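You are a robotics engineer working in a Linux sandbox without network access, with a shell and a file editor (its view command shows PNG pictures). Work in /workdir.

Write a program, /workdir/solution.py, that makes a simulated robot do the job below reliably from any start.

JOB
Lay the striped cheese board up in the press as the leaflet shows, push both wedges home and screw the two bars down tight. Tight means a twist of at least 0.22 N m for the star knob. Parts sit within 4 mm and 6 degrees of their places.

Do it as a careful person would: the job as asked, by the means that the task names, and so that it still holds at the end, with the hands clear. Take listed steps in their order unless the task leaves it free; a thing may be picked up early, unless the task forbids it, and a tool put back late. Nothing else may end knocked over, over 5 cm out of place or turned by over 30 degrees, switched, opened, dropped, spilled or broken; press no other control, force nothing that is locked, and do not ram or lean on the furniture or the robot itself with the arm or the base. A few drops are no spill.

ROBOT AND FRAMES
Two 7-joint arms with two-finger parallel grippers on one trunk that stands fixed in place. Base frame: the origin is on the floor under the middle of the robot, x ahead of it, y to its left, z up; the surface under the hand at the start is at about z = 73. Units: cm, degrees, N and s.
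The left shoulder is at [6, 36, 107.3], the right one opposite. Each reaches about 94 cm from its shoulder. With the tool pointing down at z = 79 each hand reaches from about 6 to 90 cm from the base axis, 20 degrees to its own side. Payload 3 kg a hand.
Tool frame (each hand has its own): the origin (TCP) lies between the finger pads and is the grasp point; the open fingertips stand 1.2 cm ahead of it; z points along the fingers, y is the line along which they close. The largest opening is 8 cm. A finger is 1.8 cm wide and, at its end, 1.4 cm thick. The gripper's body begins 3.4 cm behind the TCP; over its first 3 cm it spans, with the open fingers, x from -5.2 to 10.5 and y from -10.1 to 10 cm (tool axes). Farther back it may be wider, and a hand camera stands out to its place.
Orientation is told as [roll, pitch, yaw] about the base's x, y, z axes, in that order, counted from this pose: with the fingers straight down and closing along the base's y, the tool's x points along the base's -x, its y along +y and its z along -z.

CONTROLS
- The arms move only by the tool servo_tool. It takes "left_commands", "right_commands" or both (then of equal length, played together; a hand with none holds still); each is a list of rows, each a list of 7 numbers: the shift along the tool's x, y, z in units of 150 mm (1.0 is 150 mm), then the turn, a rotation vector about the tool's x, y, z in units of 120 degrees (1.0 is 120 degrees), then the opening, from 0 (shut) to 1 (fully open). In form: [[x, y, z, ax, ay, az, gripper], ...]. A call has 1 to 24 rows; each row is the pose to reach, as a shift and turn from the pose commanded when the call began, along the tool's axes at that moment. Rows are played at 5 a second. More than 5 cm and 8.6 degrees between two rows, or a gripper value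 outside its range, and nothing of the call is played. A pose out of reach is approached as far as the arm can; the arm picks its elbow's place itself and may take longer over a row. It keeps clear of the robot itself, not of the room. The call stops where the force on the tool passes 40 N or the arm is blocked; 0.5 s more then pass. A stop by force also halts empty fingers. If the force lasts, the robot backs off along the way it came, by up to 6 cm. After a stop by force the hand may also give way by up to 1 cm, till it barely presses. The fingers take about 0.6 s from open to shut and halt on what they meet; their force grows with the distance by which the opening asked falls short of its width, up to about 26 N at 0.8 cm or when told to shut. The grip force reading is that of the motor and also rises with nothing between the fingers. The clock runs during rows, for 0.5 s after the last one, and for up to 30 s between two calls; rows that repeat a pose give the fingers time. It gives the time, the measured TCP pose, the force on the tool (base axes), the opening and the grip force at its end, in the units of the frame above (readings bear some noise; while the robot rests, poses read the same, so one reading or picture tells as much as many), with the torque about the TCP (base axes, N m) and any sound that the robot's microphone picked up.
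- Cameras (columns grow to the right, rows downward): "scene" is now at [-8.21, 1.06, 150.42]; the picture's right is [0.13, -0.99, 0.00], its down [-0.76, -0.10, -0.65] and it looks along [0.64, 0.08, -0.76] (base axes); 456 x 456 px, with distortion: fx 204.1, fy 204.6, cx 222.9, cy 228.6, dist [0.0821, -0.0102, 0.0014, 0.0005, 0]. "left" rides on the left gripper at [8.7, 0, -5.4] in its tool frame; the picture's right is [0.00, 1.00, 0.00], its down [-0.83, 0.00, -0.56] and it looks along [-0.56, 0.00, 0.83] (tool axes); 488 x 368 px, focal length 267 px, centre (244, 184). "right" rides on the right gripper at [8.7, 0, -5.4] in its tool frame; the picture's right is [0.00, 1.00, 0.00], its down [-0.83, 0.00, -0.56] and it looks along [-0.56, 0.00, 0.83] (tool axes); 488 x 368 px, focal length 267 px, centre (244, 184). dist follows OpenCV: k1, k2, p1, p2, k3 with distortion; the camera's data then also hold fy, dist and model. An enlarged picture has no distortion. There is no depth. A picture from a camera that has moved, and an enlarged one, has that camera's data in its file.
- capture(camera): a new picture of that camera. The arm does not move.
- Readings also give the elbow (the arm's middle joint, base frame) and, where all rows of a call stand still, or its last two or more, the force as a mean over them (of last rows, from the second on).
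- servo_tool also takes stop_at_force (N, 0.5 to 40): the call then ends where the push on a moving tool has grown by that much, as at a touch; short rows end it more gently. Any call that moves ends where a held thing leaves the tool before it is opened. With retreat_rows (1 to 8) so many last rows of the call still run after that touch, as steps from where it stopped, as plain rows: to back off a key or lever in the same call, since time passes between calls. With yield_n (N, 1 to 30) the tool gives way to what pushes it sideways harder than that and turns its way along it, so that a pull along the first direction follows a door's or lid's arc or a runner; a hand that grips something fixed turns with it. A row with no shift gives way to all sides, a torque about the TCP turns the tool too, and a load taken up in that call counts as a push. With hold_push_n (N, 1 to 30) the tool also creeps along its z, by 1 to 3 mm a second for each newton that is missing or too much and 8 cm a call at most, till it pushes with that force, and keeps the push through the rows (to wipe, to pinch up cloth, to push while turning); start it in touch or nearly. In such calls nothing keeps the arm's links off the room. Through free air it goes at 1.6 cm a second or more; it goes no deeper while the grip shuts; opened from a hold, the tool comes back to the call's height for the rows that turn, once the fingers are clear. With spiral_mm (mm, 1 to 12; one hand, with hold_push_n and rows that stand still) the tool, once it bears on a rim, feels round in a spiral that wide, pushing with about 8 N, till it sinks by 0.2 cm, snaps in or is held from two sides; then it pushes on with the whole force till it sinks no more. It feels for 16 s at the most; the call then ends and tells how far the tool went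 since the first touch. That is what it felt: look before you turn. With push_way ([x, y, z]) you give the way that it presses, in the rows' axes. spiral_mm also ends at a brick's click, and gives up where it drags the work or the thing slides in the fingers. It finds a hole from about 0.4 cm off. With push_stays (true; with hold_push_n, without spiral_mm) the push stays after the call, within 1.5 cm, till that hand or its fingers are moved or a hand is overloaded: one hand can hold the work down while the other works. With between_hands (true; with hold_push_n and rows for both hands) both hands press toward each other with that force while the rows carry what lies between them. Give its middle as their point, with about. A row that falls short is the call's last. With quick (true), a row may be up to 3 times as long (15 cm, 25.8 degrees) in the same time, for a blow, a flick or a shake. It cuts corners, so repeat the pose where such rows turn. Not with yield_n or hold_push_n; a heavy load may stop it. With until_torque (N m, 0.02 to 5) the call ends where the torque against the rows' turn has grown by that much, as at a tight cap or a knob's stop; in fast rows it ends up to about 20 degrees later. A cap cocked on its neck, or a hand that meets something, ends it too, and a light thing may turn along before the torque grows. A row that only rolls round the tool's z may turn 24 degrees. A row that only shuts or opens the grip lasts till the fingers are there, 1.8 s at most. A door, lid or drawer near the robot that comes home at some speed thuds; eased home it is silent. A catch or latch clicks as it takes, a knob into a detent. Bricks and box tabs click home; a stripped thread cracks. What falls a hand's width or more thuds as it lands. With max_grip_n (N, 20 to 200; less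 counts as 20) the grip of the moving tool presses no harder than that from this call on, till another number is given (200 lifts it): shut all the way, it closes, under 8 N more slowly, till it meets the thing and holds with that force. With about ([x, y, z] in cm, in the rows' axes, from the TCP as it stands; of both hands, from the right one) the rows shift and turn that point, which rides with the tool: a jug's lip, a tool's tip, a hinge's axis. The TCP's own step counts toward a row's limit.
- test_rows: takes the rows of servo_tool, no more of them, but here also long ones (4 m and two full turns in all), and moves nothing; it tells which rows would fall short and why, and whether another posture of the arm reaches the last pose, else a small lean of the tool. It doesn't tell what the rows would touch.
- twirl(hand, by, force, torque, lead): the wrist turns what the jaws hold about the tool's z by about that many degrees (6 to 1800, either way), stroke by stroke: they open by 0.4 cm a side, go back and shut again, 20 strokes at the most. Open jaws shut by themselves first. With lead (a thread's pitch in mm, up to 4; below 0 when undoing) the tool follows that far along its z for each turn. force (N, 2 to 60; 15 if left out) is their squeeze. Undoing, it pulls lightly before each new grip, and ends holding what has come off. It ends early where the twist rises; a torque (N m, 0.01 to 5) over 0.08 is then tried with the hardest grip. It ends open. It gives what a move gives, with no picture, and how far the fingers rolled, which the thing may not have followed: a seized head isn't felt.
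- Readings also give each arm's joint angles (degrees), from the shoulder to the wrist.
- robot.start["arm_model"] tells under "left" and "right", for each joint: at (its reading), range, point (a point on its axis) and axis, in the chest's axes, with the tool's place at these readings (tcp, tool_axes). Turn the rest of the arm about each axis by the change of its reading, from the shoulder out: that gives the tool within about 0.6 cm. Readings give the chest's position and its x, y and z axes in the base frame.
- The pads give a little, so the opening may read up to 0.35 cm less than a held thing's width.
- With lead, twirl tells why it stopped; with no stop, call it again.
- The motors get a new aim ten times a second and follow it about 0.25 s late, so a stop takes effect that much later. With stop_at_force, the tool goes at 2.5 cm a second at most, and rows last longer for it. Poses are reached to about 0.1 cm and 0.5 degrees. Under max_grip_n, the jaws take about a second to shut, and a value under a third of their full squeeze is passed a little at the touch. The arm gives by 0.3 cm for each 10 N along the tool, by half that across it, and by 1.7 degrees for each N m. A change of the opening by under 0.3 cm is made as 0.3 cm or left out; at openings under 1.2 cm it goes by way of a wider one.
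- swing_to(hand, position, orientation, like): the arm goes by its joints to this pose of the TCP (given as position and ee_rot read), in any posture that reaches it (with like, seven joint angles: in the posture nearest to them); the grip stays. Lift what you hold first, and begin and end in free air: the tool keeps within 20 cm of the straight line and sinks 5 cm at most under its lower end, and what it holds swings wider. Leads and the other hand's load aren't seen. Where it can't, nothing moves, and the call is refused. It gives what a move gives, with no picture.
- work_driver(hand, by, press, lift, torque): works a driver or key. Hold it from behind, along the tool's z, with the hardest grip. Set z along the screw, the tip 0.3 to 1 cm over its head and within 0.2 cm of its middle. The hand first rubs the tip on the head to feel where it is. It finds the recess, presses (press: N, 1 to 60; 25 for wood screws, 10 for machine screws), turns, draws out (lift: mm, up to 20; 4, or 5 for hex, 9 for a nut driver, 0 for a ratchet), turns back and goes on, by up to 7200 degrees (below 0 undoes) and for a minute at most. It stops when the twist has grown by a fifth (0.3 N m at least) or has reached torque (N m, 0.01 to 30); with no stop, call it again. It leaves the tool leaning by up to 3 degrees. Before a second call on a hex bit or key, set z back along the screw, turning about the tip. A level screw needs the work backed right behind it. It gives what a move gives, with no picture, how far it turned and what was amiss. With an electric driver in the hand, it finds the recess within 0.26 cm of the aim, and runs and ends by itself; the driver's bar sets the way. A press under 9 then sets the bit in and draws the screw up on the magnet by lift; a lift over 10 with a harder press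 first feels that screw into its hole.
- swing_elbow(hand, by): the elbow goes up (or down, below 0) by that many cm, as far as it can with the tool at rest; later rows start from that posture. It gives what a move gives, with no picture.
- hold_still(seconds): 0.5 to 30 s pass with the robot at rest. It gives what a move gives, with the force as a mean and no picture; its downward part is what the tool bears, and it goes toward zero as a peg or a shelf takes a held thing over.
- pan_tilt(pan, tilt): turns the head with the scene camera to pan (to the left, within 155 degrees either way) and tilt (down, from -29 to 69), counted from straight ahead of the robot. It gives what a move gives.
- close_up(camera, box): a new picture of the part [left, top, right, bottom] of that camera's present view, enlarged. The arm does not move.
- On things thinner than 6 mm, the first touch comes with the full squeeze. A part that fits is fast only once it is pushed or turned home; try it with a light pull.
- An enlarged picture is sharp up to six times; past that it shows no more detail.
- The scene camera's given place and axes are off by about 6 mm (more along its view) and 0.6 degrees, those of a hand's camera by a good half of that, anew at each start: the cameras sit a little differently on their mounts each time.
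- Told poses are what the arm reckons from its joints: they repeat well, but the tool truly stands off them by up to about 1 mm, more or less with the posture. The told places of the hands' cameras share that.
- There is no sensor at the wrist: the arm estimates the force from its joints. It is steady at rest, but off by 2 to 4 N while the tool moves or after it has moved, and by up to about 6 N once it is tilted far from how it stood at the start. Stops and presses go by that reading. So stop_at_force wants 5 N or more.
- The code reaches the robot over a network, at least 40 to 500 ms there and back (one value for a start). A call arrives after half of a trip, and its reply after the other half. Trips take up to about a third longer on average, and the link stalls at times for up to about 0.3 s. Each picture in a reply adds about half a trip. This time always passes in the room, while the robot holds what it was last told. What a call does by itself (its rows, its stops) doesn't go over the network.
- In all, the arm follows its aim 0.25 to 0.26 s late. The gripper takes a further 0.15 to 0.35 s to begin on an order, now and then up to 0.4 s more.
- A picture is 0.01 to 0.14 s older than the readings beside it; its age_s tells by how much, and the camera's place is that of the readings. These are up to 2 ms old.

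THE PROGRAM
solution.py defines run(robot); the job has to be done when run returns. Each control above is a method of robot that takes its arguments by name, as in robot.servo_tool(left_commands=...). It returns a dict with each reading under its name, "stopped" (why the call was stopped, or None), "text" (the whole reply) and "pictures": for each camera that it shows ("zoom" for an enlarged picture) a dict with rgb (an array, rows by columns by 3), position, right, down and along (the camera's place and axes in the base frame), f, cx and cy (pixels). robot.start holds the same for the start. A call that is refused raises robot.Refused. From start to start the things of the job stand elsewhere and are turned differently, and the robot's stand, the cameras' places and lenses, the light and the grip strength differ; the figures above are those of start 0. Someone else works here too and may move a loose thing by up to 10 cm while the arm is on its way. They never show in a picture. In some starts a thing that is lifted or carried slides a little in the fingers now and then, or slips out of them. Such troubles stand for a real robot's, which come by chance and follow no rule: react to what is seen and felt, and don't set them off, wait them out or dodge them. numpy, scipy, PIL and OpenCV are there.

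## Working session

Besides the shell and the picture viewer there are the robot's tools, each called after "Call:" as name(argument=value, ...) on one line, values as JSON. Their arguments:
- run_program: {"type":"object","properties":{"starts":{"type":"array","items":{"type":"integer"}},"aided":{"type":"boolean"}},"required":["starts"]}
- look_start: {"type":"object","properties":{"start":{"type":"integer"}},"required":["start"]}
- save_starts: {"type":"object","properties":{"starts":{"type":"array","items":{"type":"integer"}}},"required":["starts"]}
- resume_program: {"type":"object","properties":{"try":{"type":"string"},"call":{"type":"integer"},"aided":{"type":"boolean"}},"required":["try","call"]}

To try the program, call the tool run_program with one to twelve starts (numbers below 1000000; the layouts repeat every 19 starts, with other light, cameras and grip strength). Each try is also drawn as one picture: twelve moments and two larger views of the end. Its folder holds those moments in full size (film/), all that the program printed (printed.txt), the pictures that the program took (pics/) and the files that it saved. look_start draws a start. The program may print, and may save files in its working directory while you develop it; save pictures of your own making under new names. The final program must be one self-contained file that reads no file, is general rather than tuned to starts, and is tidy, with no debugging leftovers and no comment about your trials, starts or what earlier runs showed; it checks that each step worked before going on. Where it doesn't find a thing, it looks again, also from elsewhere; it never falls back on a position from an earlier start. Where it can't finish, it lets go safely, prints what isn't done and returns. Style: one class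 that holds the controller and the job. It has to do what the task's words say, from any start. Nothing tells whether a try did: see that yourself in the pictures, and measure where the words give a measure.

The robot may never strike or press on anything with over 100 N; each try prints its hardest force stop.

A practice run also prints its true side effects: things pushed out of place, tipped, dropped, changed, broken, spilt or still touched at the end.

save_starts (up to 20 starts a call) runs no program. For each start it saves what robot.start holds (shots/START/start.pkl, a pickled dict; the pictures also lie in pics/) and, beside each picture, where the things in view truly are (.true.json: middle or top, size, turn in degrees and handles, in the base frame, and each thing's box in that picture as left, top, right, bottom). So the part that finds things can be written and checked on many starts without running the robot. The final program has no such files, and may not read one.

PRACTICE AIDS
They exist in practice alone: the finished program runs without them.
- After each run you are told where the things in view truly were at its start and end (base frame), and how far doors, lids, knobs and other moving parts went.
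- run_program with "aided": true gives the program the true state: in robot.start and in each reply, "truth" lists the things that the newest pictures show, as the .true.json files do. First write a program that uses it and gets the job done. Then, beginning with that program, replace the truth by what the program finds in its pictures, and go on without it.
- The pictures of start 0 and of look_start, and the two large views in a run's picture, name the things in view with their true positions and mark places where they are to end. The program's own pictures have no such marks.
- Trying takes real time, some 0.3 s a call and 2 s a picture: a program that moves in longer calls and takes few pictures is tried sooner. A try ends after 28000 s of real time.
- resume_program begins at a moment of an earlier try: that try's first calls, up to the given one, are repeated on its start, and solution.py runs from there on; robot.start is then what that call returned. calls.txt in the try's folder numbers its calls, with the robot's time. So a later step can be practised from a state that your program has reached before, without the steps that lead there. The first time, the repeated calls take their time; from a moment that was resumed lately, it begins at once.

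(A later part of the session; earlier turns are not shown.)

Call:
run_program(starts=[1,6,10,11,12,17,18,9], aided=true)

```text
start 1: the program ran to its end; ended at 2132 s after 1359 calls; force stops 0; side effects: none; picture: runs/021_start1/film.png
truly, at the start (base frame, cm): brown hardwood strip middle [68.5, 23.8, 75.3], turned -91.0 degrees; cream hardwood strip middle [68.8, -20.6, 75.3], turned -89.0 degrees; red hardwood strip middle [69.1, 33.0, 75.3], turned -90.0 degrees; cream hardwood strip middle [68.5, 28.4, 75.3], turned -91.0 degrees; orange hardwood strip middle [68.8, -11.4, 75.3], turned -89.0 degrees; brown hardwood strip middle [69.1, -25.2, 75.3], turned -90.0 degrees; orange hardwood strip middle [68.5, 42.2, 75.3], turned -91.0 degrees; cream hardwood strip middle [68.8, -16.0, 75.3], turned -89.0 degrees; red hardwood strip middle [69.1, -29.8, 75.3], turned -90.0 degrees; cream hardwood strip middle [44.8, 39.2, 74.9], turned 140.0 degrees; brown hardwood strip middle [68.8, 37.6, 75.3], turned -89.0 degrees; oak wedge middle [94.4, -26.0, 76.5], turned 87.0 degrees; oak wedge middle [84.7, -30.9, 76.5], turned -138.0 degrees; clamping bar middle [46.4, 13.9, 75.1], turned 72.0 degrees; clamping bar middle [53.1, -34.9, 75.4], turned 173.0 degrees; star knob middle [92.5, 43.4, 75.3], turned 87.0 degrees
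truly, at the end (base frame, cm): brown hardwood strip middle [66.4, -0.8, 78.0], turned -90.0 degrees; cream hardwood strip middle [66.3, 11.8, 78.0], turned -90.0 degrees; red hardwood strip middle [66.3, 2.4, 78.0], turned -90.0 degrees; cream hardwood strip middle [66.3, 1.0, 78.0], turned -90.0 degrees; orange hardwood strip middle [66.2, 5.6, 78.0], turned -90.0 degrees; brown hardwood strip middle [66.2, 16.4, 78.0], turned -90.0 degrees; orange hardwood strip middle [66.2, 10.0, 78.0], turned -90.0 degrees; cream hardwood strip middle [66.3, 14.6, 78.0], turned 90.0 degrees; red hardwood strip middle [66.2, 13.2, 78.0], turned -90.0 degrees; cream hardwood strip middle [66.3, 3.8, 78.0], turned 90.0 degrees; brown hardwood strip middle [66.2, 7.8, 78.0], turned -90.0 degrees; oak wedge middle [63.0, -3.5, 79.2], turned -90.0 degrees; oak wedge middle [69.6, -3.5, 79.2], turned -89.0 degrees; clamping bar middle [58.0, 6.2, 80.3], turned 90.0 degrees; clamping bar middle [74.4, 6.4, 80.5], turned -90.0 degrees; star knob middle [92.5, 43.4, 75.3], turned 87.0 degrees
Trying again: the cream is not where it was
Trying again: the brown is not where it was
Trying again: the knob slipped out
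Stopped: a knob lies where no hand can get at it. Not in place: {'knob': 3}

start 6: the program ran to its end; ended at 1897 s after 843 calls; force stops 0; side effects: none; picture: runs/021_start6/film.png
truly, at the start (base frame, cm): brown hardwood strip middle [68.5, 18.8, 75.3], turned -91.0 degrees; cream hardwood strip middle [68.8, -25.6, 75.3], turned -89.0 degrees; red hardwood strip middle [69.1, 28.0, 75.3], turned -90.0 degrees; cream hardwood strip middle [68.5, 23.4, 75.3], turned -91.0 degrees; orange hardwood strip middle [68.8, -16.4, 75.3], turned -89.0 degrees; brown hardwood strip middle [69.1, -30.2, 75.3], turned -90.0 degrees; orange hardwood strip middle [68.5, 37.2, 75.3], turned -91.0 degrees; cream hardwood strip middle [68.8, -21.0, 75.3], turned -89.0 degrees; red hardwood strip middle [69.1, -34.8, 75.3], turned -90.0 degrees; cream hardwood strip middle [55.1, 30.3, 75.3], turned 0.0 degrees; brown hardwood strip middle [68.8, 32.6, 75.3], turned -89.0 degrees; oak wedge middle [81.2, -40.4, 76.5], turned 23.0 degrees; oak wedge middle [88.3, -38.7, 76.5], turned 81.0 degrees; clamping bar middle [46.7, 16.6, 75.1], turned 71.0 degrees; clamping bar middle [53.0, -28.8, 75.4], turned -90.0 degrees; star knob middle [84.8, 45.0, 75.3], turned 24.0 degrees
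truly, at the end (base frame, cm): brown hardwood strip middle [66.3, -6.0, 78.0], turned -90.0 degrees; cream hardwood strip middle [66.2, -1.4, 78.0], turned -90.0 degrees; orange hardwood strip middle [66.3, 0.4, 78.0], turned -89.0 degrees; red hardwood strip middle [66.2, -2.8, 78.0], turned -90.0 degrees; cream hardwood strip middle [66.2, -4.2, 78.0], turned 90.0 degrees; brown hardwood strip middle [66.2, 11.2, 78.0], turned -89.0 degrees; oak wedge middle [69.6, -8.6, 79.2], turned -90.0 degrees; oak wedge middle [63.0, -8.6, 79.2], turned -90.0 degrees; clamping bar middle [57.9, 1.3, 80.6], turned 90.0 degrees; clamping bar middle [74.3, 1.4, 80.3], turned -90.0 degrees; star knob middle [74.4, 13.4, 82.6], turned -155.0 degrees; star knob middle [58.0, 13.4, 82.6], turned 69.0 degrees; star knob middle [57.9, -10.4, 83.3], turned -137.0 degrees; board press middle [66.3, 1.2, 78.2], turned -90.0 degrees; press job board middle [75.5, 1.2, 73.9], turned -90.0 degrees; cheese board leaflet middle [91.6, 1.2, 87.5], turned -90.0 degrees
Trying again: the right arm falls short
Trying again: the right arm falls short
Trying again: the right arm falls short
Trying again: the right arm falls short
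Trying again: the right arm falls short
Trying again: the right arm falls short
Trying again: the right arm falls short
Trying again: the right arm falls short
Trying again: the right arm falls short
Trying again: the right arm falls short
Trying again: the right arm falls short
Trying again: the right arm falls short
Trying again: the right arm falls short
Trying again: the right arm falls short
Trying again: the right arm falls short
Trying again: the right arm falls short
Trying again: the right arm falls short
Trying again: the right arm falls short
Trying again: the right arm falls short
Trying again: the right arm falls short
Trying again: the right arm falls short
Trying again: the right arm falls short
Trying again: the right arm falls short
Trying again: the right arm falls short
Trying again: the right arm falls short
Trying again: the right arm falls short
Trying again: the right arm falls short
Stopped: a knob will not go to its place. Not in place: {'knob': 1}

start 10: the program ran to its end; ended at 2106 s after 983 calls; force stops 0; side effects: none; picture: runs/021_start10/film.png
truly, at the start (base frame, cm): brown hardwood strip middle [68.5, 13.8, 75.3], turned -91.0 degrees; cream hardwood strip middle [68.8, -30.6, 75.3], turned -89.0 degrees; red hardwood strip middle [69.1, 23.0, 75.3], turned -90.0 degrees; cream hardwood strip middle [68.5, 18.4, 75.3], turned -91.0 degrees; orange hardwood strip middle [68.8, -21.4, 75.3], turned -89.0 degrees; brown hardwood strip middle [69.1, -35.2, 75.3], turned -90.0 degrees; orange hardwood strip middle [68.5, 32.2, 75.3], turned -91.0 degrees; cream hardwood strip middle [68.8, -26.0, 75.3], turned -89.0 degrees; red hardwood strip middle [69.1, -39.8, 75.3], turned -90.0 degrees;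 cream hardwood strip middle [68.5, 36.8, 75.3], turned -91.0 degrees; brown hardwood strip middle [68.8, 27.6, 75.3], turned -89.0 degrees; oak wedge middle [91.9, -35.9, 76.5], turned -119.0 degrees; oak wedge middle [86.3, -42.2, 76.5], turned 12.0 degrees; clamping bar middle [43.8, 22.0, 74.9], turned 70.0 degrees; clamping bar middle [46.0, -16.2, 74.2], turned -87.0 degrees; star knob middle [91.8, 27.7, 75.3], turned 151.0 degrees
truly, at the end (base frame, cm): brown hardwood strip middle [66.3, -10.9, 78.0], turned -90.0 degrees; cream hardwood strip middle [66.3, -6.3, 78.0], turned -90.0 degrees; red hardwood strip middle [66.1, 3.1, 78.0], turned -90.0 degrees; cream hardwood strip middle [66.1, 4.5, 78.0], turned -90.0 degrees; orange hardwood strip middle [66.2, -4.5, 78.0], turned -90.0 degrees; brown hardwood strip middle [66.2, -2.3, 78.0], turned -90.0 degrees; orange hardwood strip middle [66.2, -0.1, 78.0], turned -90.0 degrees; cream hardwood strip middle [66.1, 1.7, 78.0], turned -90.0 degrees; red hardwood strip middle [66.3, -7.7, 78.0], turned -90.0 degrees; cream hardwood strip middle [66.3, -9.1, 78.0], turned -90.0 degrees; brown hardwood strip middle [66.0, 6.3, 78.0], turned -90.0 degrees; oak wedge middle [63.0, -13.5, 79.2], turned -90.0 degrees; oak wedge middle [69.7, -13.5, 79.2], turned -90.0 degrees; clamping bar middle [74.3, -3.6, 80.3], turned 90.0 degrees; clamping bar middle [58.0, -3.7, 80.5], turned -89.0 degrees; star knob middle [40.0, -25.9, 74.1], turned 150.0 degrees
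Trying again: stopped in row 6 (left hand): the held thing left the tool; the commanded pose is now the measured one
Stopped: no knob is to be found. Not in place: {'knob': 1}

start 11: the program ran to its end; ended at 1684 s after 1046 calls; force stops 0; side effects: none; picture: runs/021_start11/film.png
truly, at the start (base frame, cm): brown hardwood strip middle [68.5, 23.8, 75.3], turned -91.0 degrees; cream hardwood strip middle [68.8, -20.6, 75.3], turned -89.0 degrees; red hardwood strip middle [69.1, 33.0, 75.3], turned -90.0 degrees; cream hardwood strip middle [68.5, 28.4, 75.3], turned -91.0 degrees; orange hardwood strip middle [68.8, -11.4, 75.3], turned -89.0 degrees; brown hardwood strip middle [69.1, -25.2, 75.3], turned -90.0 degrees; orange hardwood strip middle [68.5, 42.2, 75.3], turned -91.0 degrees; cream hardwood strip middle [68.8, -16.0, 75.3], turned -89.0 degrees; red hardwood strip middle [68.8, -31.4, 75.3], turned -105.0 degrees; cream hardwood strip middle [68.5, 46.8, 75.3], turned -91.0 degrees; brown hardwood strip middle [68.8, 37.6, 75.3], turned -89.0 degrees; oak wedge middle [87.3, -36.2, 76.5], turned 44.0 degrees; oak wedge middle [85.1, -23.0, 76.5], turned -3.0 degrees; clamping bar middle [46.9, 35.5, 75.2], turned 113.0 degrees; clamping bar middle [46.2, -16.4, 75.0], turned -102.0 degrees; star knob middle [91.9, 41.5, 75.3], turned 98.0 degrees
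truly, at the end (base frame, cm): brown hardwood strip middle [66.3, -0.9, 78.0], turned -90.0 degrees; cream hardwood strip middle [66.3, 3.7, 78.0], turned -90.0 degrees; red hardwood strip middle [66.2, 13.1, 78.0], turned -90.0 degrees; cream hardwood strip middle [66.2, 14.5, 78.0], turned -90.0 degrees; orange hardwood strip middle [66.3, 5.5, 78.0], turned -90.0 degrees; brown hardwood strip middle [66.2, 7.7, 78.0], turned -90.0 degrees; orange hardwood strip middle [66.4, 9.9, 78.0], turned -90.0 degrees; cream hardwood strip middle [66.2, 11.7, 78.0], turned -90.0 degrees; red hardwood strip middle [66.2, 2.3, 78.0], turned -90.0 degrees; cream hardwood strip middle [66.3, 0.9, 78.0], turned -90.0 degrees; brown hardwood strip middle [66.3, 16.3, 78.0], turned -90.0 degrees; oak wedge middle [63.0, -3.5, 79.2], turned -90.0 degrees; oak wedge middle [69.7, -3.5, 79.2], turned -90.0 degrees; clamping bar middle [58.2, 6.2, 80.3], turned 90.0 degrees; clamping bar middle [74.6, 6.3, 80.3], turned -90.0 degrees; star knob middle [91.9, 41.5, 75.3], turned 99.0 degrees
Trying again: the red is not where it was
Trying again: the knob is not where it was
Trying again: the fingers find no room round the knob
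Trying again: the fingers find no room round the knob
Stopped: a knob lies where no hand can get at it. Not in place: {'knob': 4}

start 12: the program ran to its end; ended at 1423 s after 889 calls; force stops 0; side effects: none; picture: runs/021_start12/film.png
truly, at the start (base frame, cm): brown hardwood strip middle [68.5, 23.8, 75.3], turned -91.0 degrees; cream hardwood strip middle [68.8, -20.6, 75.3], turned -89.0 degrees; red hardwood strip middle [69.1, 33.0, 75.3], turned -90.0 degrees; cream hardwood strip middle [50.1, 39.4, 75.3], turned 152.0 degrees; orange hardwood strip middle [68.8, -11.4, 75.3], turned -89.0 degrees; brown hardwood strip middle [55.3, -27.3, 75.3], turned -180.0 degrees; orange hardwood strip middle [68.5, 42.2, 75.3], turned -91.0 degrees; cream hardwood strip middle [68.8, -16.0, 75.3], turned -89.0 degrees; red hardwood strip middle [69.1, -29.8, 75.3], turned -90.0 degrees; cream hardwood strip middle [68.5, 46.8, 75.3], turned -91.0 degrees; brown hardwood strip middle [68.8, 37.6, 75.3], turned -89.0 degrees; oak wedge middle [85.1, -29.2, 76.5], turned -117.0 degrees; oak wedge middle [93.4, -27.2, 76.5], turned 136.0 degrees; clamping bar middle [43.1, 13.6, 75.0], turned -126.0 degrees; clamping bar middle [43.3, -18.8, 74.2], turned 100.0 degrees; star knob middle [91.8, 46.2, 75.3], turned 158.0 degrees
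truly, at the end (base frame, cm): brown hardwood strip middle [66.3, -0.9, 78.0], turned -90.0 degrees; cream hardwood strip middle [66.2, 11.7, 78.0], turned -90.0 degrees; red hardwood strip middle [66.2, 13.1, 78.0], turned -90.0 degrees; cream hardwood strip middle [66.3, 3.7, 78.0], turned 90.0 degrees; orange hardwood strip middle [66.3, 5.5, 78.0], turned -90.0 degrees; brown hardwood strip middle [66.2, 7.7, 78.0], turned 90.0 degrees; orange hardwood strip middle [66.2, 9.9, 78.0], turned -90.0 degrees; cream hardwood strip middle [66.2, 14.5, 78.0], turned -90.0 degrees; red hardwood strip middle [66.3, 2.3, 78.0], turned -90.0 degrees; cream hardwood strip middle [66.3, 0.9, 78.0], turned -90.0 degrees; brown hardwood strip middle [66.3, 16.3, 78.0], turned -90.0 degrees; oak wedge middle [69.6, -3.6, 79.2], turned -88.0 degrees; oak wedge middle [63.1, -3.6, 79.2], turned -90.0 degrees; clamping bar middle [74.5, 6.2, 80.3], turned -90.0 degrees; clamping bar middle [34.0, -16.1, 74.2], turned 90.0 degrees; star knob middle [91.8, 46.2, 75.3], turned 158.0 degrees
Trying again: the cream slipped out
Trying again: the right arm falls short
Trying again: the right arm falls short
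Trying again: the right arm falls short
Trying again: the right arm falls short
Trying again: the right arm falls short
Trying again: the right arm falls short
Trying again: the right arm falls short
Trying again: the right arm falls short
Trying again: the right arm falls short
Trying again: the right arm falls short
Trying again: the right arm falls short
Trying again: the right arm falls short
Trying again: the right arm falls short
Trying again: the right arm falls short
Trying again: the right arm falls short
Trying again: the right arm falls short
Trying again: the right arm falls short
Trying again: the right arm falls short
Trying again: the right arm falls short
Trying again: the right arm falls short
Trying again: the right arm falls short
Trying again: the right arm falls short
Trying again: the right arm falls short
Stopped: a bar will not go to its place. Not in place: {'bar': 1, 'knob': 4}

start 17: the program ran to its end; ended at 2289 s after 1024 calls; force stops 0; side effects: none; picture: runs/021_start17/film.png
truly, at the start (base frame, cm): brown hardwood strip middle [68.5, 28.8, 75.3], turned -91.0 degrees; cream hardwood strip middle [68.8, -15.6, 75.3], turned -89.0 degrees; red hardwood strip middle [69.1, 38.0, 75.3], turned -90.0 degrees; cream hardwood strip middle [68.5, 33.4, 75.3], turned -91.0 degrees; orange hardwood strip middle [45.0, -5.4, 74.1], turned -9.0 degrees; brown hardwood strip middle [69.1, -20.2, 75.3], turned -90.0 degrees; orange hardwood strip middle [68.5, 47.2, 75.3], turned -91.0 degrees; cream hardwood strip middle [68.8, -11.0, 75.3], turned -89.0 degrees; red hardwood strip middle [69.1, -24.8, 75.3], turned -90.0 degrees; cream hardwood strip middle [68.5, 51.8, 75.3], turned -91.0 degrees; brown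 hardwood strip middle [68.8, 42.6, 75.3], turned -89.0 degrees; oak wedge middle [89.7, -25.0, 76.5], turned 39.0 degrees; oak wedge middle [80.0, -29.2, 76.5], turned -11.0 degrees; clamping bar middle [49.1, 40.9, 75.4], turned -114.0 degrees; clamping bar middle [53.0, -18.8, 75.4], turned -90.0 degrees; star knob middle [84.8, 49.3, 75.3], turned -106.0 degrees
truly, at the end (base frame, cm): brown hardwood strip middle [65.9, 4.0, 78.0], turned -90.0 degrees; cream hardwood strip middle [65.7, 8.6, 78.0], turned -90.0 degrees; red hardwood strip middle [65.8, 18.0, 78.0], turned -90.0 degrees; cream hardwood strip middle [65.9, 19.4, 78.0], turned -90.0 degrees; orange hardwood strip middle [65.8, 10.4, 78.0], turned -90.0 degrees; brown hardwood strip middle [65.8, 12.6, 78.0], turned -90.0 degrees; orange hardwood strip middle [65.9, 14.8, 78.0], turned -90.0 degrees; cream hardwood strip middle [65.8, 5.8, 78.0], turned -90.0 degrees; red hardwood strip middle [65.9, 7.2, 78.0], turned -90.0 degrees; cream hardwood strip middle [65.8, 16.6, 78.0], turned -90.0 degrees; brown hardwood strip middle [65.9, 21.2, 78.0], turned -90.0 degrees; oak wedge middle [62.5, 1.4, 79.2], turned -91.0 degrees; oak wedge middle [69.1, 1.3, 79.2], turned -90.0 degrees; clamping bar middle [57.6, 11.3, 80.3], turned 89.0 degrees; clamping bar middle [73.9, 11.2, 80.3], turned -90.0 degrees; star knob middle [74.0, -1.1, 82.6], turned 76.0 degrees
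Trying again: the knob is not where it was

start 18: the program ran to its end; ended at 2821 s after 1432 calls; force stops 0; side effects: none; picture: runs/021_start18/film.png
truly, at the start (base frame, cm): brown hardwood strip middle [68.5, 18.8, 75.3], turned -91.0 degrees; cream hardwood strip middle [68.8, -25.6, 75.3], turned -89.0 degrees; red hardwood strip middle [69.1, 28.0, 75.3], turned -90.0 degrees; cream hardwood strip middle [68.5, 23.4, 75.3], turned -91.0 degrees; orange hardwood strip middle [43.3, 3.1, 74.8], turned 36.0 degrees; brown hardwood strip middle [69.1, -30.2, 75.3], turned -90.0 degrees; orange hardwood strip middle [68.5, 37.2, 75.3], turned -91.0 degrees; cream hardwood strip middle [68.8, -21.0, 75.3], turned -89.0 degrees; red hardwood strip middle [69.1, -34.8, 75.3], turned -90.0 degrees; cream hardwood strip middle [77.9, 44.3, 75.3], turned -87.0 degrees; brown hardwood strip middle [68.8, 32.6, 75.3], turned -89.0 degrees; oak wedge middle [93.9, -25.6, 76.5], turned -162.0 degrees; oak wedge middle [80.4, -41.8, 76.5], turned 58.0 degrees; clamping bar middle [45.0, 28.8, 75.1], turned -55.0 degrees; clamping bar middle [46.2, -22.6, 75.0], turned 76.0 degrees; star knob middle [93.1, 37.8, 75.3], turned 99.0 degrees
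truly, at the end (base frame, cm): brown hardwood strip middle [65.9, -5.9, 78.0], turned -90.0 degrees; cream hardwood strip middle [65.9, 6.7, 78.0], turned -90.0 degrees; red hardwood strip middle [65.9, 8.1, 78.0], turned -90.0 degrees; cream hardwood strip middle [66.0, 9.5, 78.0], turned -90.0 degrees; orange hardwood strip middle [66.0, 0.5, 78.0], turned -90.0 degrees; brown hardwood strip middle [65.9, 2.7, 78.0], turned -90.0 degrees; orange hardwood strip middle [66.0, 4.9, 78.0], turned -90.0 degrees; cream hardwood strip middle [66.1, -4.1, 78.0], turned -90.0 degrees; red hardwood strip middle [66.0, -2.7, 78.0], turned -90.0 degrees; cream hardwood strip middle [65.9, -1.3, 78.0], turned -90.0 degrees; brown hardwood strip middle [66.0, 11.3, 78.0], turned -90.0 degrees; oak wedge middle [62.7, -8.6, 79.2], turned -91.0 degrees; oak wedge middle [69.2, -8.6, 79.2], turned -90.0 degrees; clamping bar middle [57.8, 1.3, 81.0], turned -90.0 degrees; clamping bar middle [74.1, 1.3, 80.3], turned 90.0 degrees; star knob middle [74.1, -11.0, 82.6], turned 136.0 degrees
Trying again: the orange is not where it was
Trying again: stopped in row 5 (left hand): the held thing left the tool; the commanded pose is now the measured one
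Trying again: the wedge is not where it was
Stopped: no knob is to be found. Not in place: {'knob': 1}

start 9: the program ran to its end; ended at 2033 s after 951 calls; force stops 0; side effects: none; picture: runs/021_start9/film.png
truly, at the start (base frame, cm): brown hardwood strip middle [68.5, 23.8, 75.3], turned -91.0 degrees; cream hardwood strip middle [68.8, -20.6, 75.3], turned -89.0 degrees; red hardwood strip middle [69.1, 33.0, 75.3], turned -90.0 degrees; cream hardwood strip middle [68.5, 28.4, 75.3], turned -91.0 degrees; orange hardwood strip middle [68.8, -11.4, 75.3], turned -89.0 degrees; brown hardwood strip middle [69.1, -25.2, 75.3], turned -90.0 degrees; orange hardwood strip middle [68.5, 42.2, 75.3], turned -91.0 degrees; cream hardwood strip middle [68.8, -16.0, 75.3], turned -89.0 degrees; red hardwood strip middle [63.1, -31.2, 75.3], turned -79.0 degrees; cream hardwood strip middle [46.2, 36.0, 74.1], turned 6.0 degrees; brown hardwood strip middle [68.8, 37.6, 75.3], turned -89.0 degrees; oak wedge middle [83.7, -23.4, 76.5], turned -78.0 degrees; oak wedge middle [85.1, -31.2, 76.5], turned 168.0 degrees; clamping bar middle [53.0, 36.2, 75.4], turned -90.0 degrees; clamping bar middle [43.2, -15.7, 74.7], turned 107.0 degrees; star knob middle [83.3, 49.3, 75.3], turned -45.0 degrees
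truly, at the end (base frame, cm): brown hardwood strip middle [66.4, -0.5, 78.0], turned -88.0 degrees; cream hardwood strip middle [65.7, 12.1, 78.0], turned -88.0 degrees; red hardwood strip middle [65.7, 13.5, 78.0], turned -88.0 degrees; cream hardwood strip middle [66.2, 4.1, 78.0], turned 92.0 degrees; orange hardwood strip middle [66.0, 5.9, 78.0], turned 92.0 degrees; brown hardwood strip middle [66.0, 8.1, 78.0], turned -88.0 degrees; orange hardwood strip middle [65.8, 10.3, 78.0], turned -88.0 degrees; cream hardwood strip middle [65.7, 14.9, 78.0], turned -88.0 degrees; red hardwood strip middle [66.2, 2.7, 78.0], turned -88.0 degrees; cream hardwood strip middle [66.3, 1.3, 78.0], turned 92.0 degrees; brown hardwood strip middle [65.5, 16.7, 78.0], turned -88.0 degrees; oak wedge middle [69.7, -3.1, 79.2], turned -87.0 degrees; oak wedge middle [63.1, -3.3, 79.2], turned -87.0 degrees; clamping bar middle [74.2, 7.0, 80.3], turned -88.0 degrees; clamping bar middle [57.9, 6.4, 80.5], turned 93.0 degrees; star knob middle [73.7, 19.1, 82.6], turned 154.0 degrees
Trying again: the orange is not where it was
Trying again: the knob is not where it was
Stopped: a knob lies where no hand can get at it. Not in place: {'knob': 1}
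```

```bash
cd /workdir && wc -l src/* && ls runs | tail -20
```

```text
   18 src/00_head.py
   45 src/05_const.py
  206 src/10_geom.py
  102 src/20_shapes.py
   95 src/30_motion.py
  155 src/40_see.py
   96 src/45_press.py
   56 src/48_relief.py
  223 src/50_survey.py
  107 src/55_stock.py
   97 src/60_room.py
  196 src/65_pick.py
  134 src/67_regrip.py
  278 src/70_job.py
   25 src/89_dev.py
   16 src/90_run.py
 1849 total
020_start1
020_start10
020_start11
020_start12
020_start16
020_start17
020_start18
020_start3
020_start4
020_start6
020_start8
020_start9
021_start1
021_start10
021_start11
021_start12
021_start17
021_start18
021_start6
021_start9
```

```bash
cd /workdir && cat src/00_head.py src/05_const.py src/10_geom.py src/20_shapes.py
```

```text
"""Lays up the striped cheese board in its press, wedges it and screws the two bars down.

Lengths are in cm, angles in degrees, poses are 4 x 4 matrices in the base frame. Parts are
found by fitting their drawn edges to the pictures of the hand cameras, which are first
calibrated on the press itself.
"""
import contextlib
import functools
import itertools
from collections import Counter
from types import SimpleNamespace as Record

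import cv2
import numpy as np
from scipy.spatial import ConvexHull, cKDTree
from scipy.spatial.transform import Rotation

OTHER = {"left": "right", "right": "left"}
UP = np.array([0.0, 0.0, 1.0])
SIDE = {"left": 1, "right": -1}

# The robot.
FINGERS_DOWN = np.diag([-1.0, 1.0, -1.0])
CAMERA_MOUNT = np.array([[0, -0.8263, -0.5632, 8.7], [1, 0, 0, 0],
                         [0, -0.5632, 0.8263, -5.4], [0, 0, 0, 1]])
FINGERTIP = 1.22
WIDEST = 8.0
PAD_GIVE = 0.07
WRIST_REACH = 71.6
PARKED_JOINTS = [-22, -35, 0, 149, 0, 66, -22]

# The press, about the middle of its floor.
FENCE = 11.2
PRESS_FOOT = 2.72
STUD_TOP = 5.2
STUDS = [(8.22, 12.27), (8.22, -12.27), (-8.22, 12.27), (-8.22, -12.27)]
LEAD = 1.25
TWIST = 0.36

# How firmly a fit is held at its first pose, along and about the base axes.
FREE = (0, 0, 0, 0, 0, 0)
LEVEL = (0, 0, 0, 1e6, 1e6, 0)
SLIDING = (0, 0, 1e7, 1e6, 1e6, 0)
RESTING = (600, 600, 1e7, 1e6, 1e6, 20)
IN_FINGERS = (300, 3e3, 1e3, 1e3, 3, 100)
DAMPING = np.array([20, 20, 20, 0.05, 0.05, 0.05])
BENCH = 73.0
OVERHEAD = BENCH + 31

# The leaflet's order of the strips, from the plain rail to the pockets.
PATTERN = ["brown", "cream", "red", "cream", "orange", "brown",
           "orange", "cream", "red", "cream", "brown"]
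COUNTS = Counter(PATTERN, wedge=2, bar=2, knob=4)
BEAMS = ("brown", "orange", "cream", "red", "bar")

# Upper faces in balanced light: log of the lightness L + 16, and a and b as shares of it.
TINTS = {"brown": (3.9, 0.14, 0.13), "orange": (4.28, 0.25, 0.46), "cream": (4.63, 0.0, 0.11),
         "red": (4.07, 0.58, 0.36), "bar": (4.45, 0.06, 0.23), "wedge": (4.17, 0.12, 0.35),
         "knob": (3.6, 0.015, -0.055)}
LEAST_SCORE = 0.36
SURE_SCORE = 0.58
CLEAR_SCORE = 0.7
MOUNT_STIFFNESS = (500, 500, 200, 500, 500, 500)

def unit(v):
    return v / np.maximum(np.linalg.norm(v, axis=-1, keepdims=True), 1e-9)


def turn(vector):
    """Rotation matrix of a rotation vector in degrees."""
    return cv2.Rodrigues(np.radians(np.asarray(vector, float)))[0]


def turn_of(matrix):
    """Rotation vector, in degrees, of a rotation matrix or pose."""
    return Rotation.from_matrix(matrix[:3, :3]).as_rotvec(degrees=True)


def pose(place=(0, 0, 0), axes=None):
    result = np.eye(4)
    result[:3, 3] = place
    if axes is not None:
        result[:3, :3] = axes
    return result


def spin(vector):
    return pose(axes=turn(vector))


def inverse(frame):
    return pose(-frame[:3, :3].T @ frame[:3, 3], frame[:3, :3].T)


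def carry(frame, points):
    """Points given in a frame, told in that frame's parent."""
    return np.asarray(points, float) @ frame[:3, :3].T + frame[:3, 3]


def raised(frame, height):
    return pose(UP * height) @ frame


def angle_between(a, b):
    return np.degrees(np.arccos(np.clip(unit(a) @ unit(b), -1, 1)))


def swing(a, b):
    """The shortest rotation vector that takes one direction to another."""
    return unit(np.cross(a, b)) * angle_between(a, b)


def turned(at, vector):
    """A pose turned on the spot by a rotation vector in its parent's axes."""
    return pose(at[:3, 3], turn(vector) @ at[:3, :3])


def close(a, b, distance, angle):
    """Whether two poses differ by less than a distance and an angle."""
    error = inverse(a) @ b
    return np.linalg.norm(error[:3, 3]) < distance and np.linalg.norm(turn_of(error)) < angle


def bearing(v):
    return np.degrees(np.arctan2(v[1], v[0]))


def wrap(angle, period=360):
    return (angle + period / 2) % period - period / 2


def corners(low, high):
    return np.array(list(itertools.product(*zip(low, high))), float)


def planes_of(points):
    """Faces (outward normal, offset) of the convex hull of some points."""
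    return np.unique(ConvexHull(points).equations.round(5), axis=0)


def moved_planes(frame, planes):
    normals = planes[:, :3] @ frame[:3, :3].T
    return np.column_stack([normals, planes[:, 3] - normals @ frame[:3, 3]])


def circle(radius, count):
    angles = np.arange(count) * 2 * np.pi / count
    return np.column_stack([radius * np.cos(angles), radius * np.sin(angles)])


def edge_samples(a, b, one, other, spacing):
    """Along an edge: each sample's point, half its extent and the normals of the two faces."""
    length = np.linalg.norm(b - a)
    count = int(max(round(length / spacing), min(4, round(length / 0.45)), 1))
    return [(a + (b - a) * (k + 0.5) / count, (b - a) / count / 2, one, other)
            for k in range(count)]


def polyhedron(points, spacing):
    """The convex shape with these corners."""
    planes, edges = planes_of(points), []
    touching = np.abs(points @ planes[:, :3].T + planes[:, 3]) < 1e-3
    for i, j in itertools.combinations(range(len(planes)), 2):
        ends = points[touching[:, i] & touching[:, j]]
        if len(ends) == 2:
            edges += edge_samples(*ends, planes[i, :3], planes[j, :3], spacing)
    return Record(edges=np.array(edges), solids=[planes], points=points)


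def prism(outline, low, high, axes=(0, 1, 2), spacing=1.0):
    """An anticlockwise outline drawn out from low to high along the last of the axes."""
    ends = [np.column_stack([outline, np.full(len(outline), z)]) for z in (low, high)]
    sides = unit(np.cross(np.roll(ends[0], -1, 0) - ends[0], UP))
    edges = []
    for i, side in enumerate(sides):
        j = (i + 1) % len(sides)
        for a, b, other in ((ends[0][i], ends[0][j], -UP), (ends[1][i], ends[1][j], UP),
                            (ends[0][i], ends[1][i], sides[i - 1])):
            edges += edge_samples(a, b, side, other, spacing)
    order = np.argsort(axes)
    points = np.vstack(ends)[:, order]
    return Record(edges=np.array(edges)[..., order], solids=[planes_of(points)], points=points)


def block(low, high, spacing=1.0):
    outline = [(low[0], low[1]), (high[0], low[1]), (high[0], high[1]), (low[0], high[1])]
    return prism(outline, low[2], high[2], spacing=spacing)


def joined(shapes):
    return Record(edges=np.vstack([s.edges for s in shapes]),
                  solids=[solid for s in shapes for solid in s.solids],
                  points=np.vstack([s.points for s in shapes]))


def hidden_by(planes, eye, points):
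    """Which of the points a convex solid hides from the eye."""
    at_eye = planes[:, :3] @ eye + planes[:, 3] + 0.03
    slope = points @ planes[:, :3].T + planes[:, 3] + 0.03 - at_eye
    slope[np.abs(slope) < 1e-9] = 1e-9
    crossing = -at_eye / slope
    enter = np.where(slope < 0, crossing, 0).max(1)
    leave = np.where(slope > 0, crossing, 1).min(1)
    return np.maximum(enter, 0) < np.minimum(leave, 1)


def project(view, points, camera=None):
    camera = view.camera if camera is None else camera
    local = (points - camera[:3, 3]) @ camera[:3, :3]
    return local[..., :2] / np.maximum(local[..., 2:], 0.05) * view.focal + view.centre


def pixels_per_cm(view, at):
    return view.focal / np.linalg.norm(view.camera[:3, 3] - at[:3, 3])


def rays(view, pixels):
    flat = (np.asarray(pixels, float) - view.centre) / view.focal
    return unit(np.concatenate([flat, np.ones_like(flat[..., :1])], -1) @ view.camera[:3, :3].T)


def on_level(view, pixels, height):
    ways, eye = rays(view, pixels), view.camera[:3, 3]
    return eye + ways * (height - eye[2]) / np.minimum(ways[..., 2:], -0.05)


def sample(image, pixels):
    """Values of an image at an array of pixels of any shape."""
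    grid = np.asarray(pixels, np.float32)
    grid = grid.reshape(len(grid), -1, 2)
    values = cv2.remap(image, grid, None, cv2.INTER_LINEAR, borderMode=cv2.BORDER_REPLICATE)
    return values.reshape(pixels.shape[:-1] + image.shape[2:])



def thinned(points, cell):
    """One of the points from each cell of a grid."""
    cells = np.round(points / cell).astype(np.int64) @ (1 << 40, 1 << 20, 1)
    return points[np.unique(cells, return_index=True)[1]]


def off_lines(points, lines):
    """Distance of each point from each line, given by its two ends."""
    ways, offsets = lines[:, 1] - lines[:, 0], points[:, None] - lines[:, 0]
    shares = np.clip(np.sum(offsets * ways, 2) / np.sum(ways * ways, 1), 0, 1)
    return np.linalg.norm(offsets - shares[..., None] * ways, axis=2)


def room_below(planes, points, margins):
    """How far a convex solid, widened sideways by the margins, can sink onto the points."""
    slope = np.where(np.abs(planes[:, 2]) < 1e-6, 1e-6, planes[:, 2])
    widening = margins[:, None] * np.linalg.norm(planes[:, :2], axis=1)
    crossing = (widening - points @ planes[:, :3].T - planes[:, 3]) / slope
    enter, leave = crossing[:, slope < 0].max(1), crossing[:, slope > 0].min(1)
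    return enter[enter < leave].min(initial=np.inf)


def levelled(at, within):
    """A pose with its z axis made plumb, if it is within so many degrees of that."""
    axis = at[:3, 2] * np.sign(at[2, 2])
    return turned(at, swing(axis, UP)) if angle_between(axis, UP) < within else at


def agreed(clouds, cell, votes):
    """The points, one to a cell, that so many of the clouds have in common."""
    points = thinned(np.vstack(clouds), cell)
    near = [np.isfinite(cKDTree(cloud).query(points, distance_upper_bound=0.3 + cell / 2)[0])
            for cloud in clouds]
    return points[np.sum(near, 0) >= votes]

def press_shape():
    """The press about the middle of its floor: strips lie along x, the pockets are at -y."""
    shapes = [prism([(-13.68, 0), (-10.74, 0), (-11.05, 1.95), (-13.68, 1.95)],
                    -12.45, 12.45, (1, 2, 0)),
              block((-12.45, FENCE, 0), (12.45, 13.67, 1.9)),
              block((11.14, -10.74, 0), (12.45, FENCE, 1.05)),
              block((-12.45, -10.74, 0), (-11.14, FENCE, 1.05))]
    shapes += [block((x - 0.22, -11.05, 0), (x + 0.22, -10, 1.85)) for x in (-5.4, -1.2, 1.2, 5.4)]
    shapes += [prism(circle(0.39, 12) + stud, 1.9, STUD_TOP - 0.07) for stud in STUDS]
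    press = joined(shapes)
    floor = [(x, y, 0) for x in range(-10, 11) for y in range(-10, 11)]
    press.skin = np.vstack([press.edges[:, 0], press.points, floor])
    x, y, z = np.abs(press.edges[:, 0].T)
    press.edges = press.edges[(z > 0.05) | ((x < 12) & (y < 13))]
    press.solids.append(planes_of(corners((-12.45, -13.68, -PRESS_FOOT), (12.45, 13.67, 0))))
    return press


def part_shape(body, half, look_alikes, twins, stances, offset, depth, ends=()):
    """A loose part.

    In its look-alike poses it is hard to tell from itself, in its twin poses it serves as well.
    A stance is a frame in which it can be taken from above, across y. The offset and depth
    tell how far from its middle and how far below its top the fingertips should take it.
    """
    edges = body.edges[:, 0]
    skin = thinned(np.vstack([body.points, edges, edges * (1, 0, 1), edges * (1, 1, 0)]), 0.5)
    return Record(**vars(body), skin=skin, hull=planes_of(corners(-np.array(half), half)),
                  half=np.array(half), look_alikes=look_alikes, twins=twins, stances=stances,
                  offset=offset, depth=depth, ends=ends)


def beam_shape(size, offset, holes=()):
    """A strip or bar lies along x; the edges at its two ends tell it from other long things."""
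    half = np.array(size) / 2
    beam = block(-half, half, 1.3)
    for x in holes:
        rim = prism(circle(0.47, 10)[::-1] + (x, 0), -half[2], half[2]).edges
        beam.edges = np.vstack([beam.edges, rim[np.abs(rim[:, 1, 2]) < 0.01]])
    crosswise = beam.edges[np.abs(beam.edges[:, 1, 0]) < 0.3]
    ends = [Record(solids=beam.solids, edges=crosswise[crosswise[:, 0, 0] * way > 0])
            for way in (-1, 1)]
    stances = [frame for frame in QUARTER_TURNS if frame[0, 0]]
    twins = [frame for frame in stances if frame[1, 1] or half[1] == half[2]]
    return part_shape(beam, half, [pose(), spin((90, 0, 0))], twins, stances, offset, 1.7, ends)


def wedge_shape():
    """The wedge stands on its thin, chamfered end; its sloped face looks along +x."""
    layers = ((-1.55, 1.55, 1.8, 2.3), (-1.55, 0.9, 1.8, -2.0), (-1.35, 0.66, 1.6, -2.3))
    wedge = polyhedron(np.array([(x, y, z) for back, front, half, z in layers
                                 for x in (back, front) for y in (-half, half)]), 0.55)
    core = pose((-0.17, 0, 0), turn((0, 4.1, 0)))
    look_alikes = [core @ frame @ inverse(core) for frame in QUARTER_TURNS if frame[2, 2]]
    return part_shape(wedge, (1.55, 1.8, 2.3), look_alikes, [pose()], QUARTER_TURNS, 0, 1.9)


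def knob_shape():
    """The knob stands on its hub, with a lobe along x."""
    star = circle(1, 36) * (1.8 + 0.185 * np.cos(np.arange(36) * np.pi / 3))[:, None]
    head = prism(star, 0.08, 0.98, spacing=2)
    head.solids = prism(circle(1.6, 12), 0.08, 0.98).solids
    head.edges = head.edges[np.abs(head.edges[:, 1, 2]) < 0.01]
    knob = joined([head, prism(circle(0.9, 12), -1.15, 0.08)])
    twins = [spin(UP * yaw) for yaw in range(0, 360, 60)]
    stances = [twin @ spin((0, pitch, 0)) for twin in twins for pitch in range(0, 360, 90)]
    look_alikes = [pose(), pose(1.06 * UP, turn((180, 0, 0)))]
    return part_shape(knob, (1.9, 1.78, 1.15), look_alikes, twins, stances, 0, 1.5)


def hand_pieces(opening):
    """Corners, in the tool's frame, of the convex pieces of a hand: four of fingers, then more."""
    def slabs(*layers):
        return np.vstack([corners((-x, low, z), (x, high, z)) for x, low, high, z in layers])

    pad = opening / 2
    finger = [slabs((0.9, pad, pad + 1.4, FINGERTIP), (0.9, pad, pad + 1.4, -0.6)),
              slabs((1, pad + 0.6, pad + 1.4, -0.6), (1.1, pad + 0.6, pad + 2.55, -2.6),
                    (1.1, pad + 0.6, pad + 2.55, -3.4))]
    return finger + [piece * (1, -1, 1) for piece in finger] + [
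        slabs((1.6, -9.2, 9.2, -3.4), (2.2, -10.2, 10.2, -4.6), (3, -10.4, 10.4, -10.5)),
        corners((-5.4, -2, -8.5), (-2, 2, -4.3)),
        np.array([(x, y, z) for y in (-2.2, 2.2) for x, z in (
            (3, -9), (7.4, -6), (9.7, -4.7), (11.4, -7.2), (11.4, -9), (3, -13))]),
        prism(circle(4.9, 8), -17, -10.5).points, prism(circle(8, 8), -31, -17).points]


@functools.lru_cache(None)
def hand_shape(opening):
    pieces = hand_pieces(opening)
    return Record(solids=[(piece, planes_of(piece)) for piece in pieces],
                  fingers=np.vstack(pieces[:4]), body=np.vstack(pieces[4:7]))


QUARTER_TURNS = [pose(axes=axes) for axes in Rotation.create_group("O").as_matrix().round()]
PRESS = press_shape()
WIDE, NARROW = beam_shape((22, 2.2, 2.2), 4.5), beam_shape((22, 1.4, 2.2), 4.5)
BAR = beam_shape((27.2, 2.6, 2.4), 6.2, holes=(-12.27, 12.27))
WEDGE, KNOB = wedge_shape(), knob_shape()
SHAPES = {"brown": WIDE, "orange": WIDE, "cream": NARROW, "red": NARROW,
          "bar": BAR, "wedge": WEDGE, "knob": KNOB}
```

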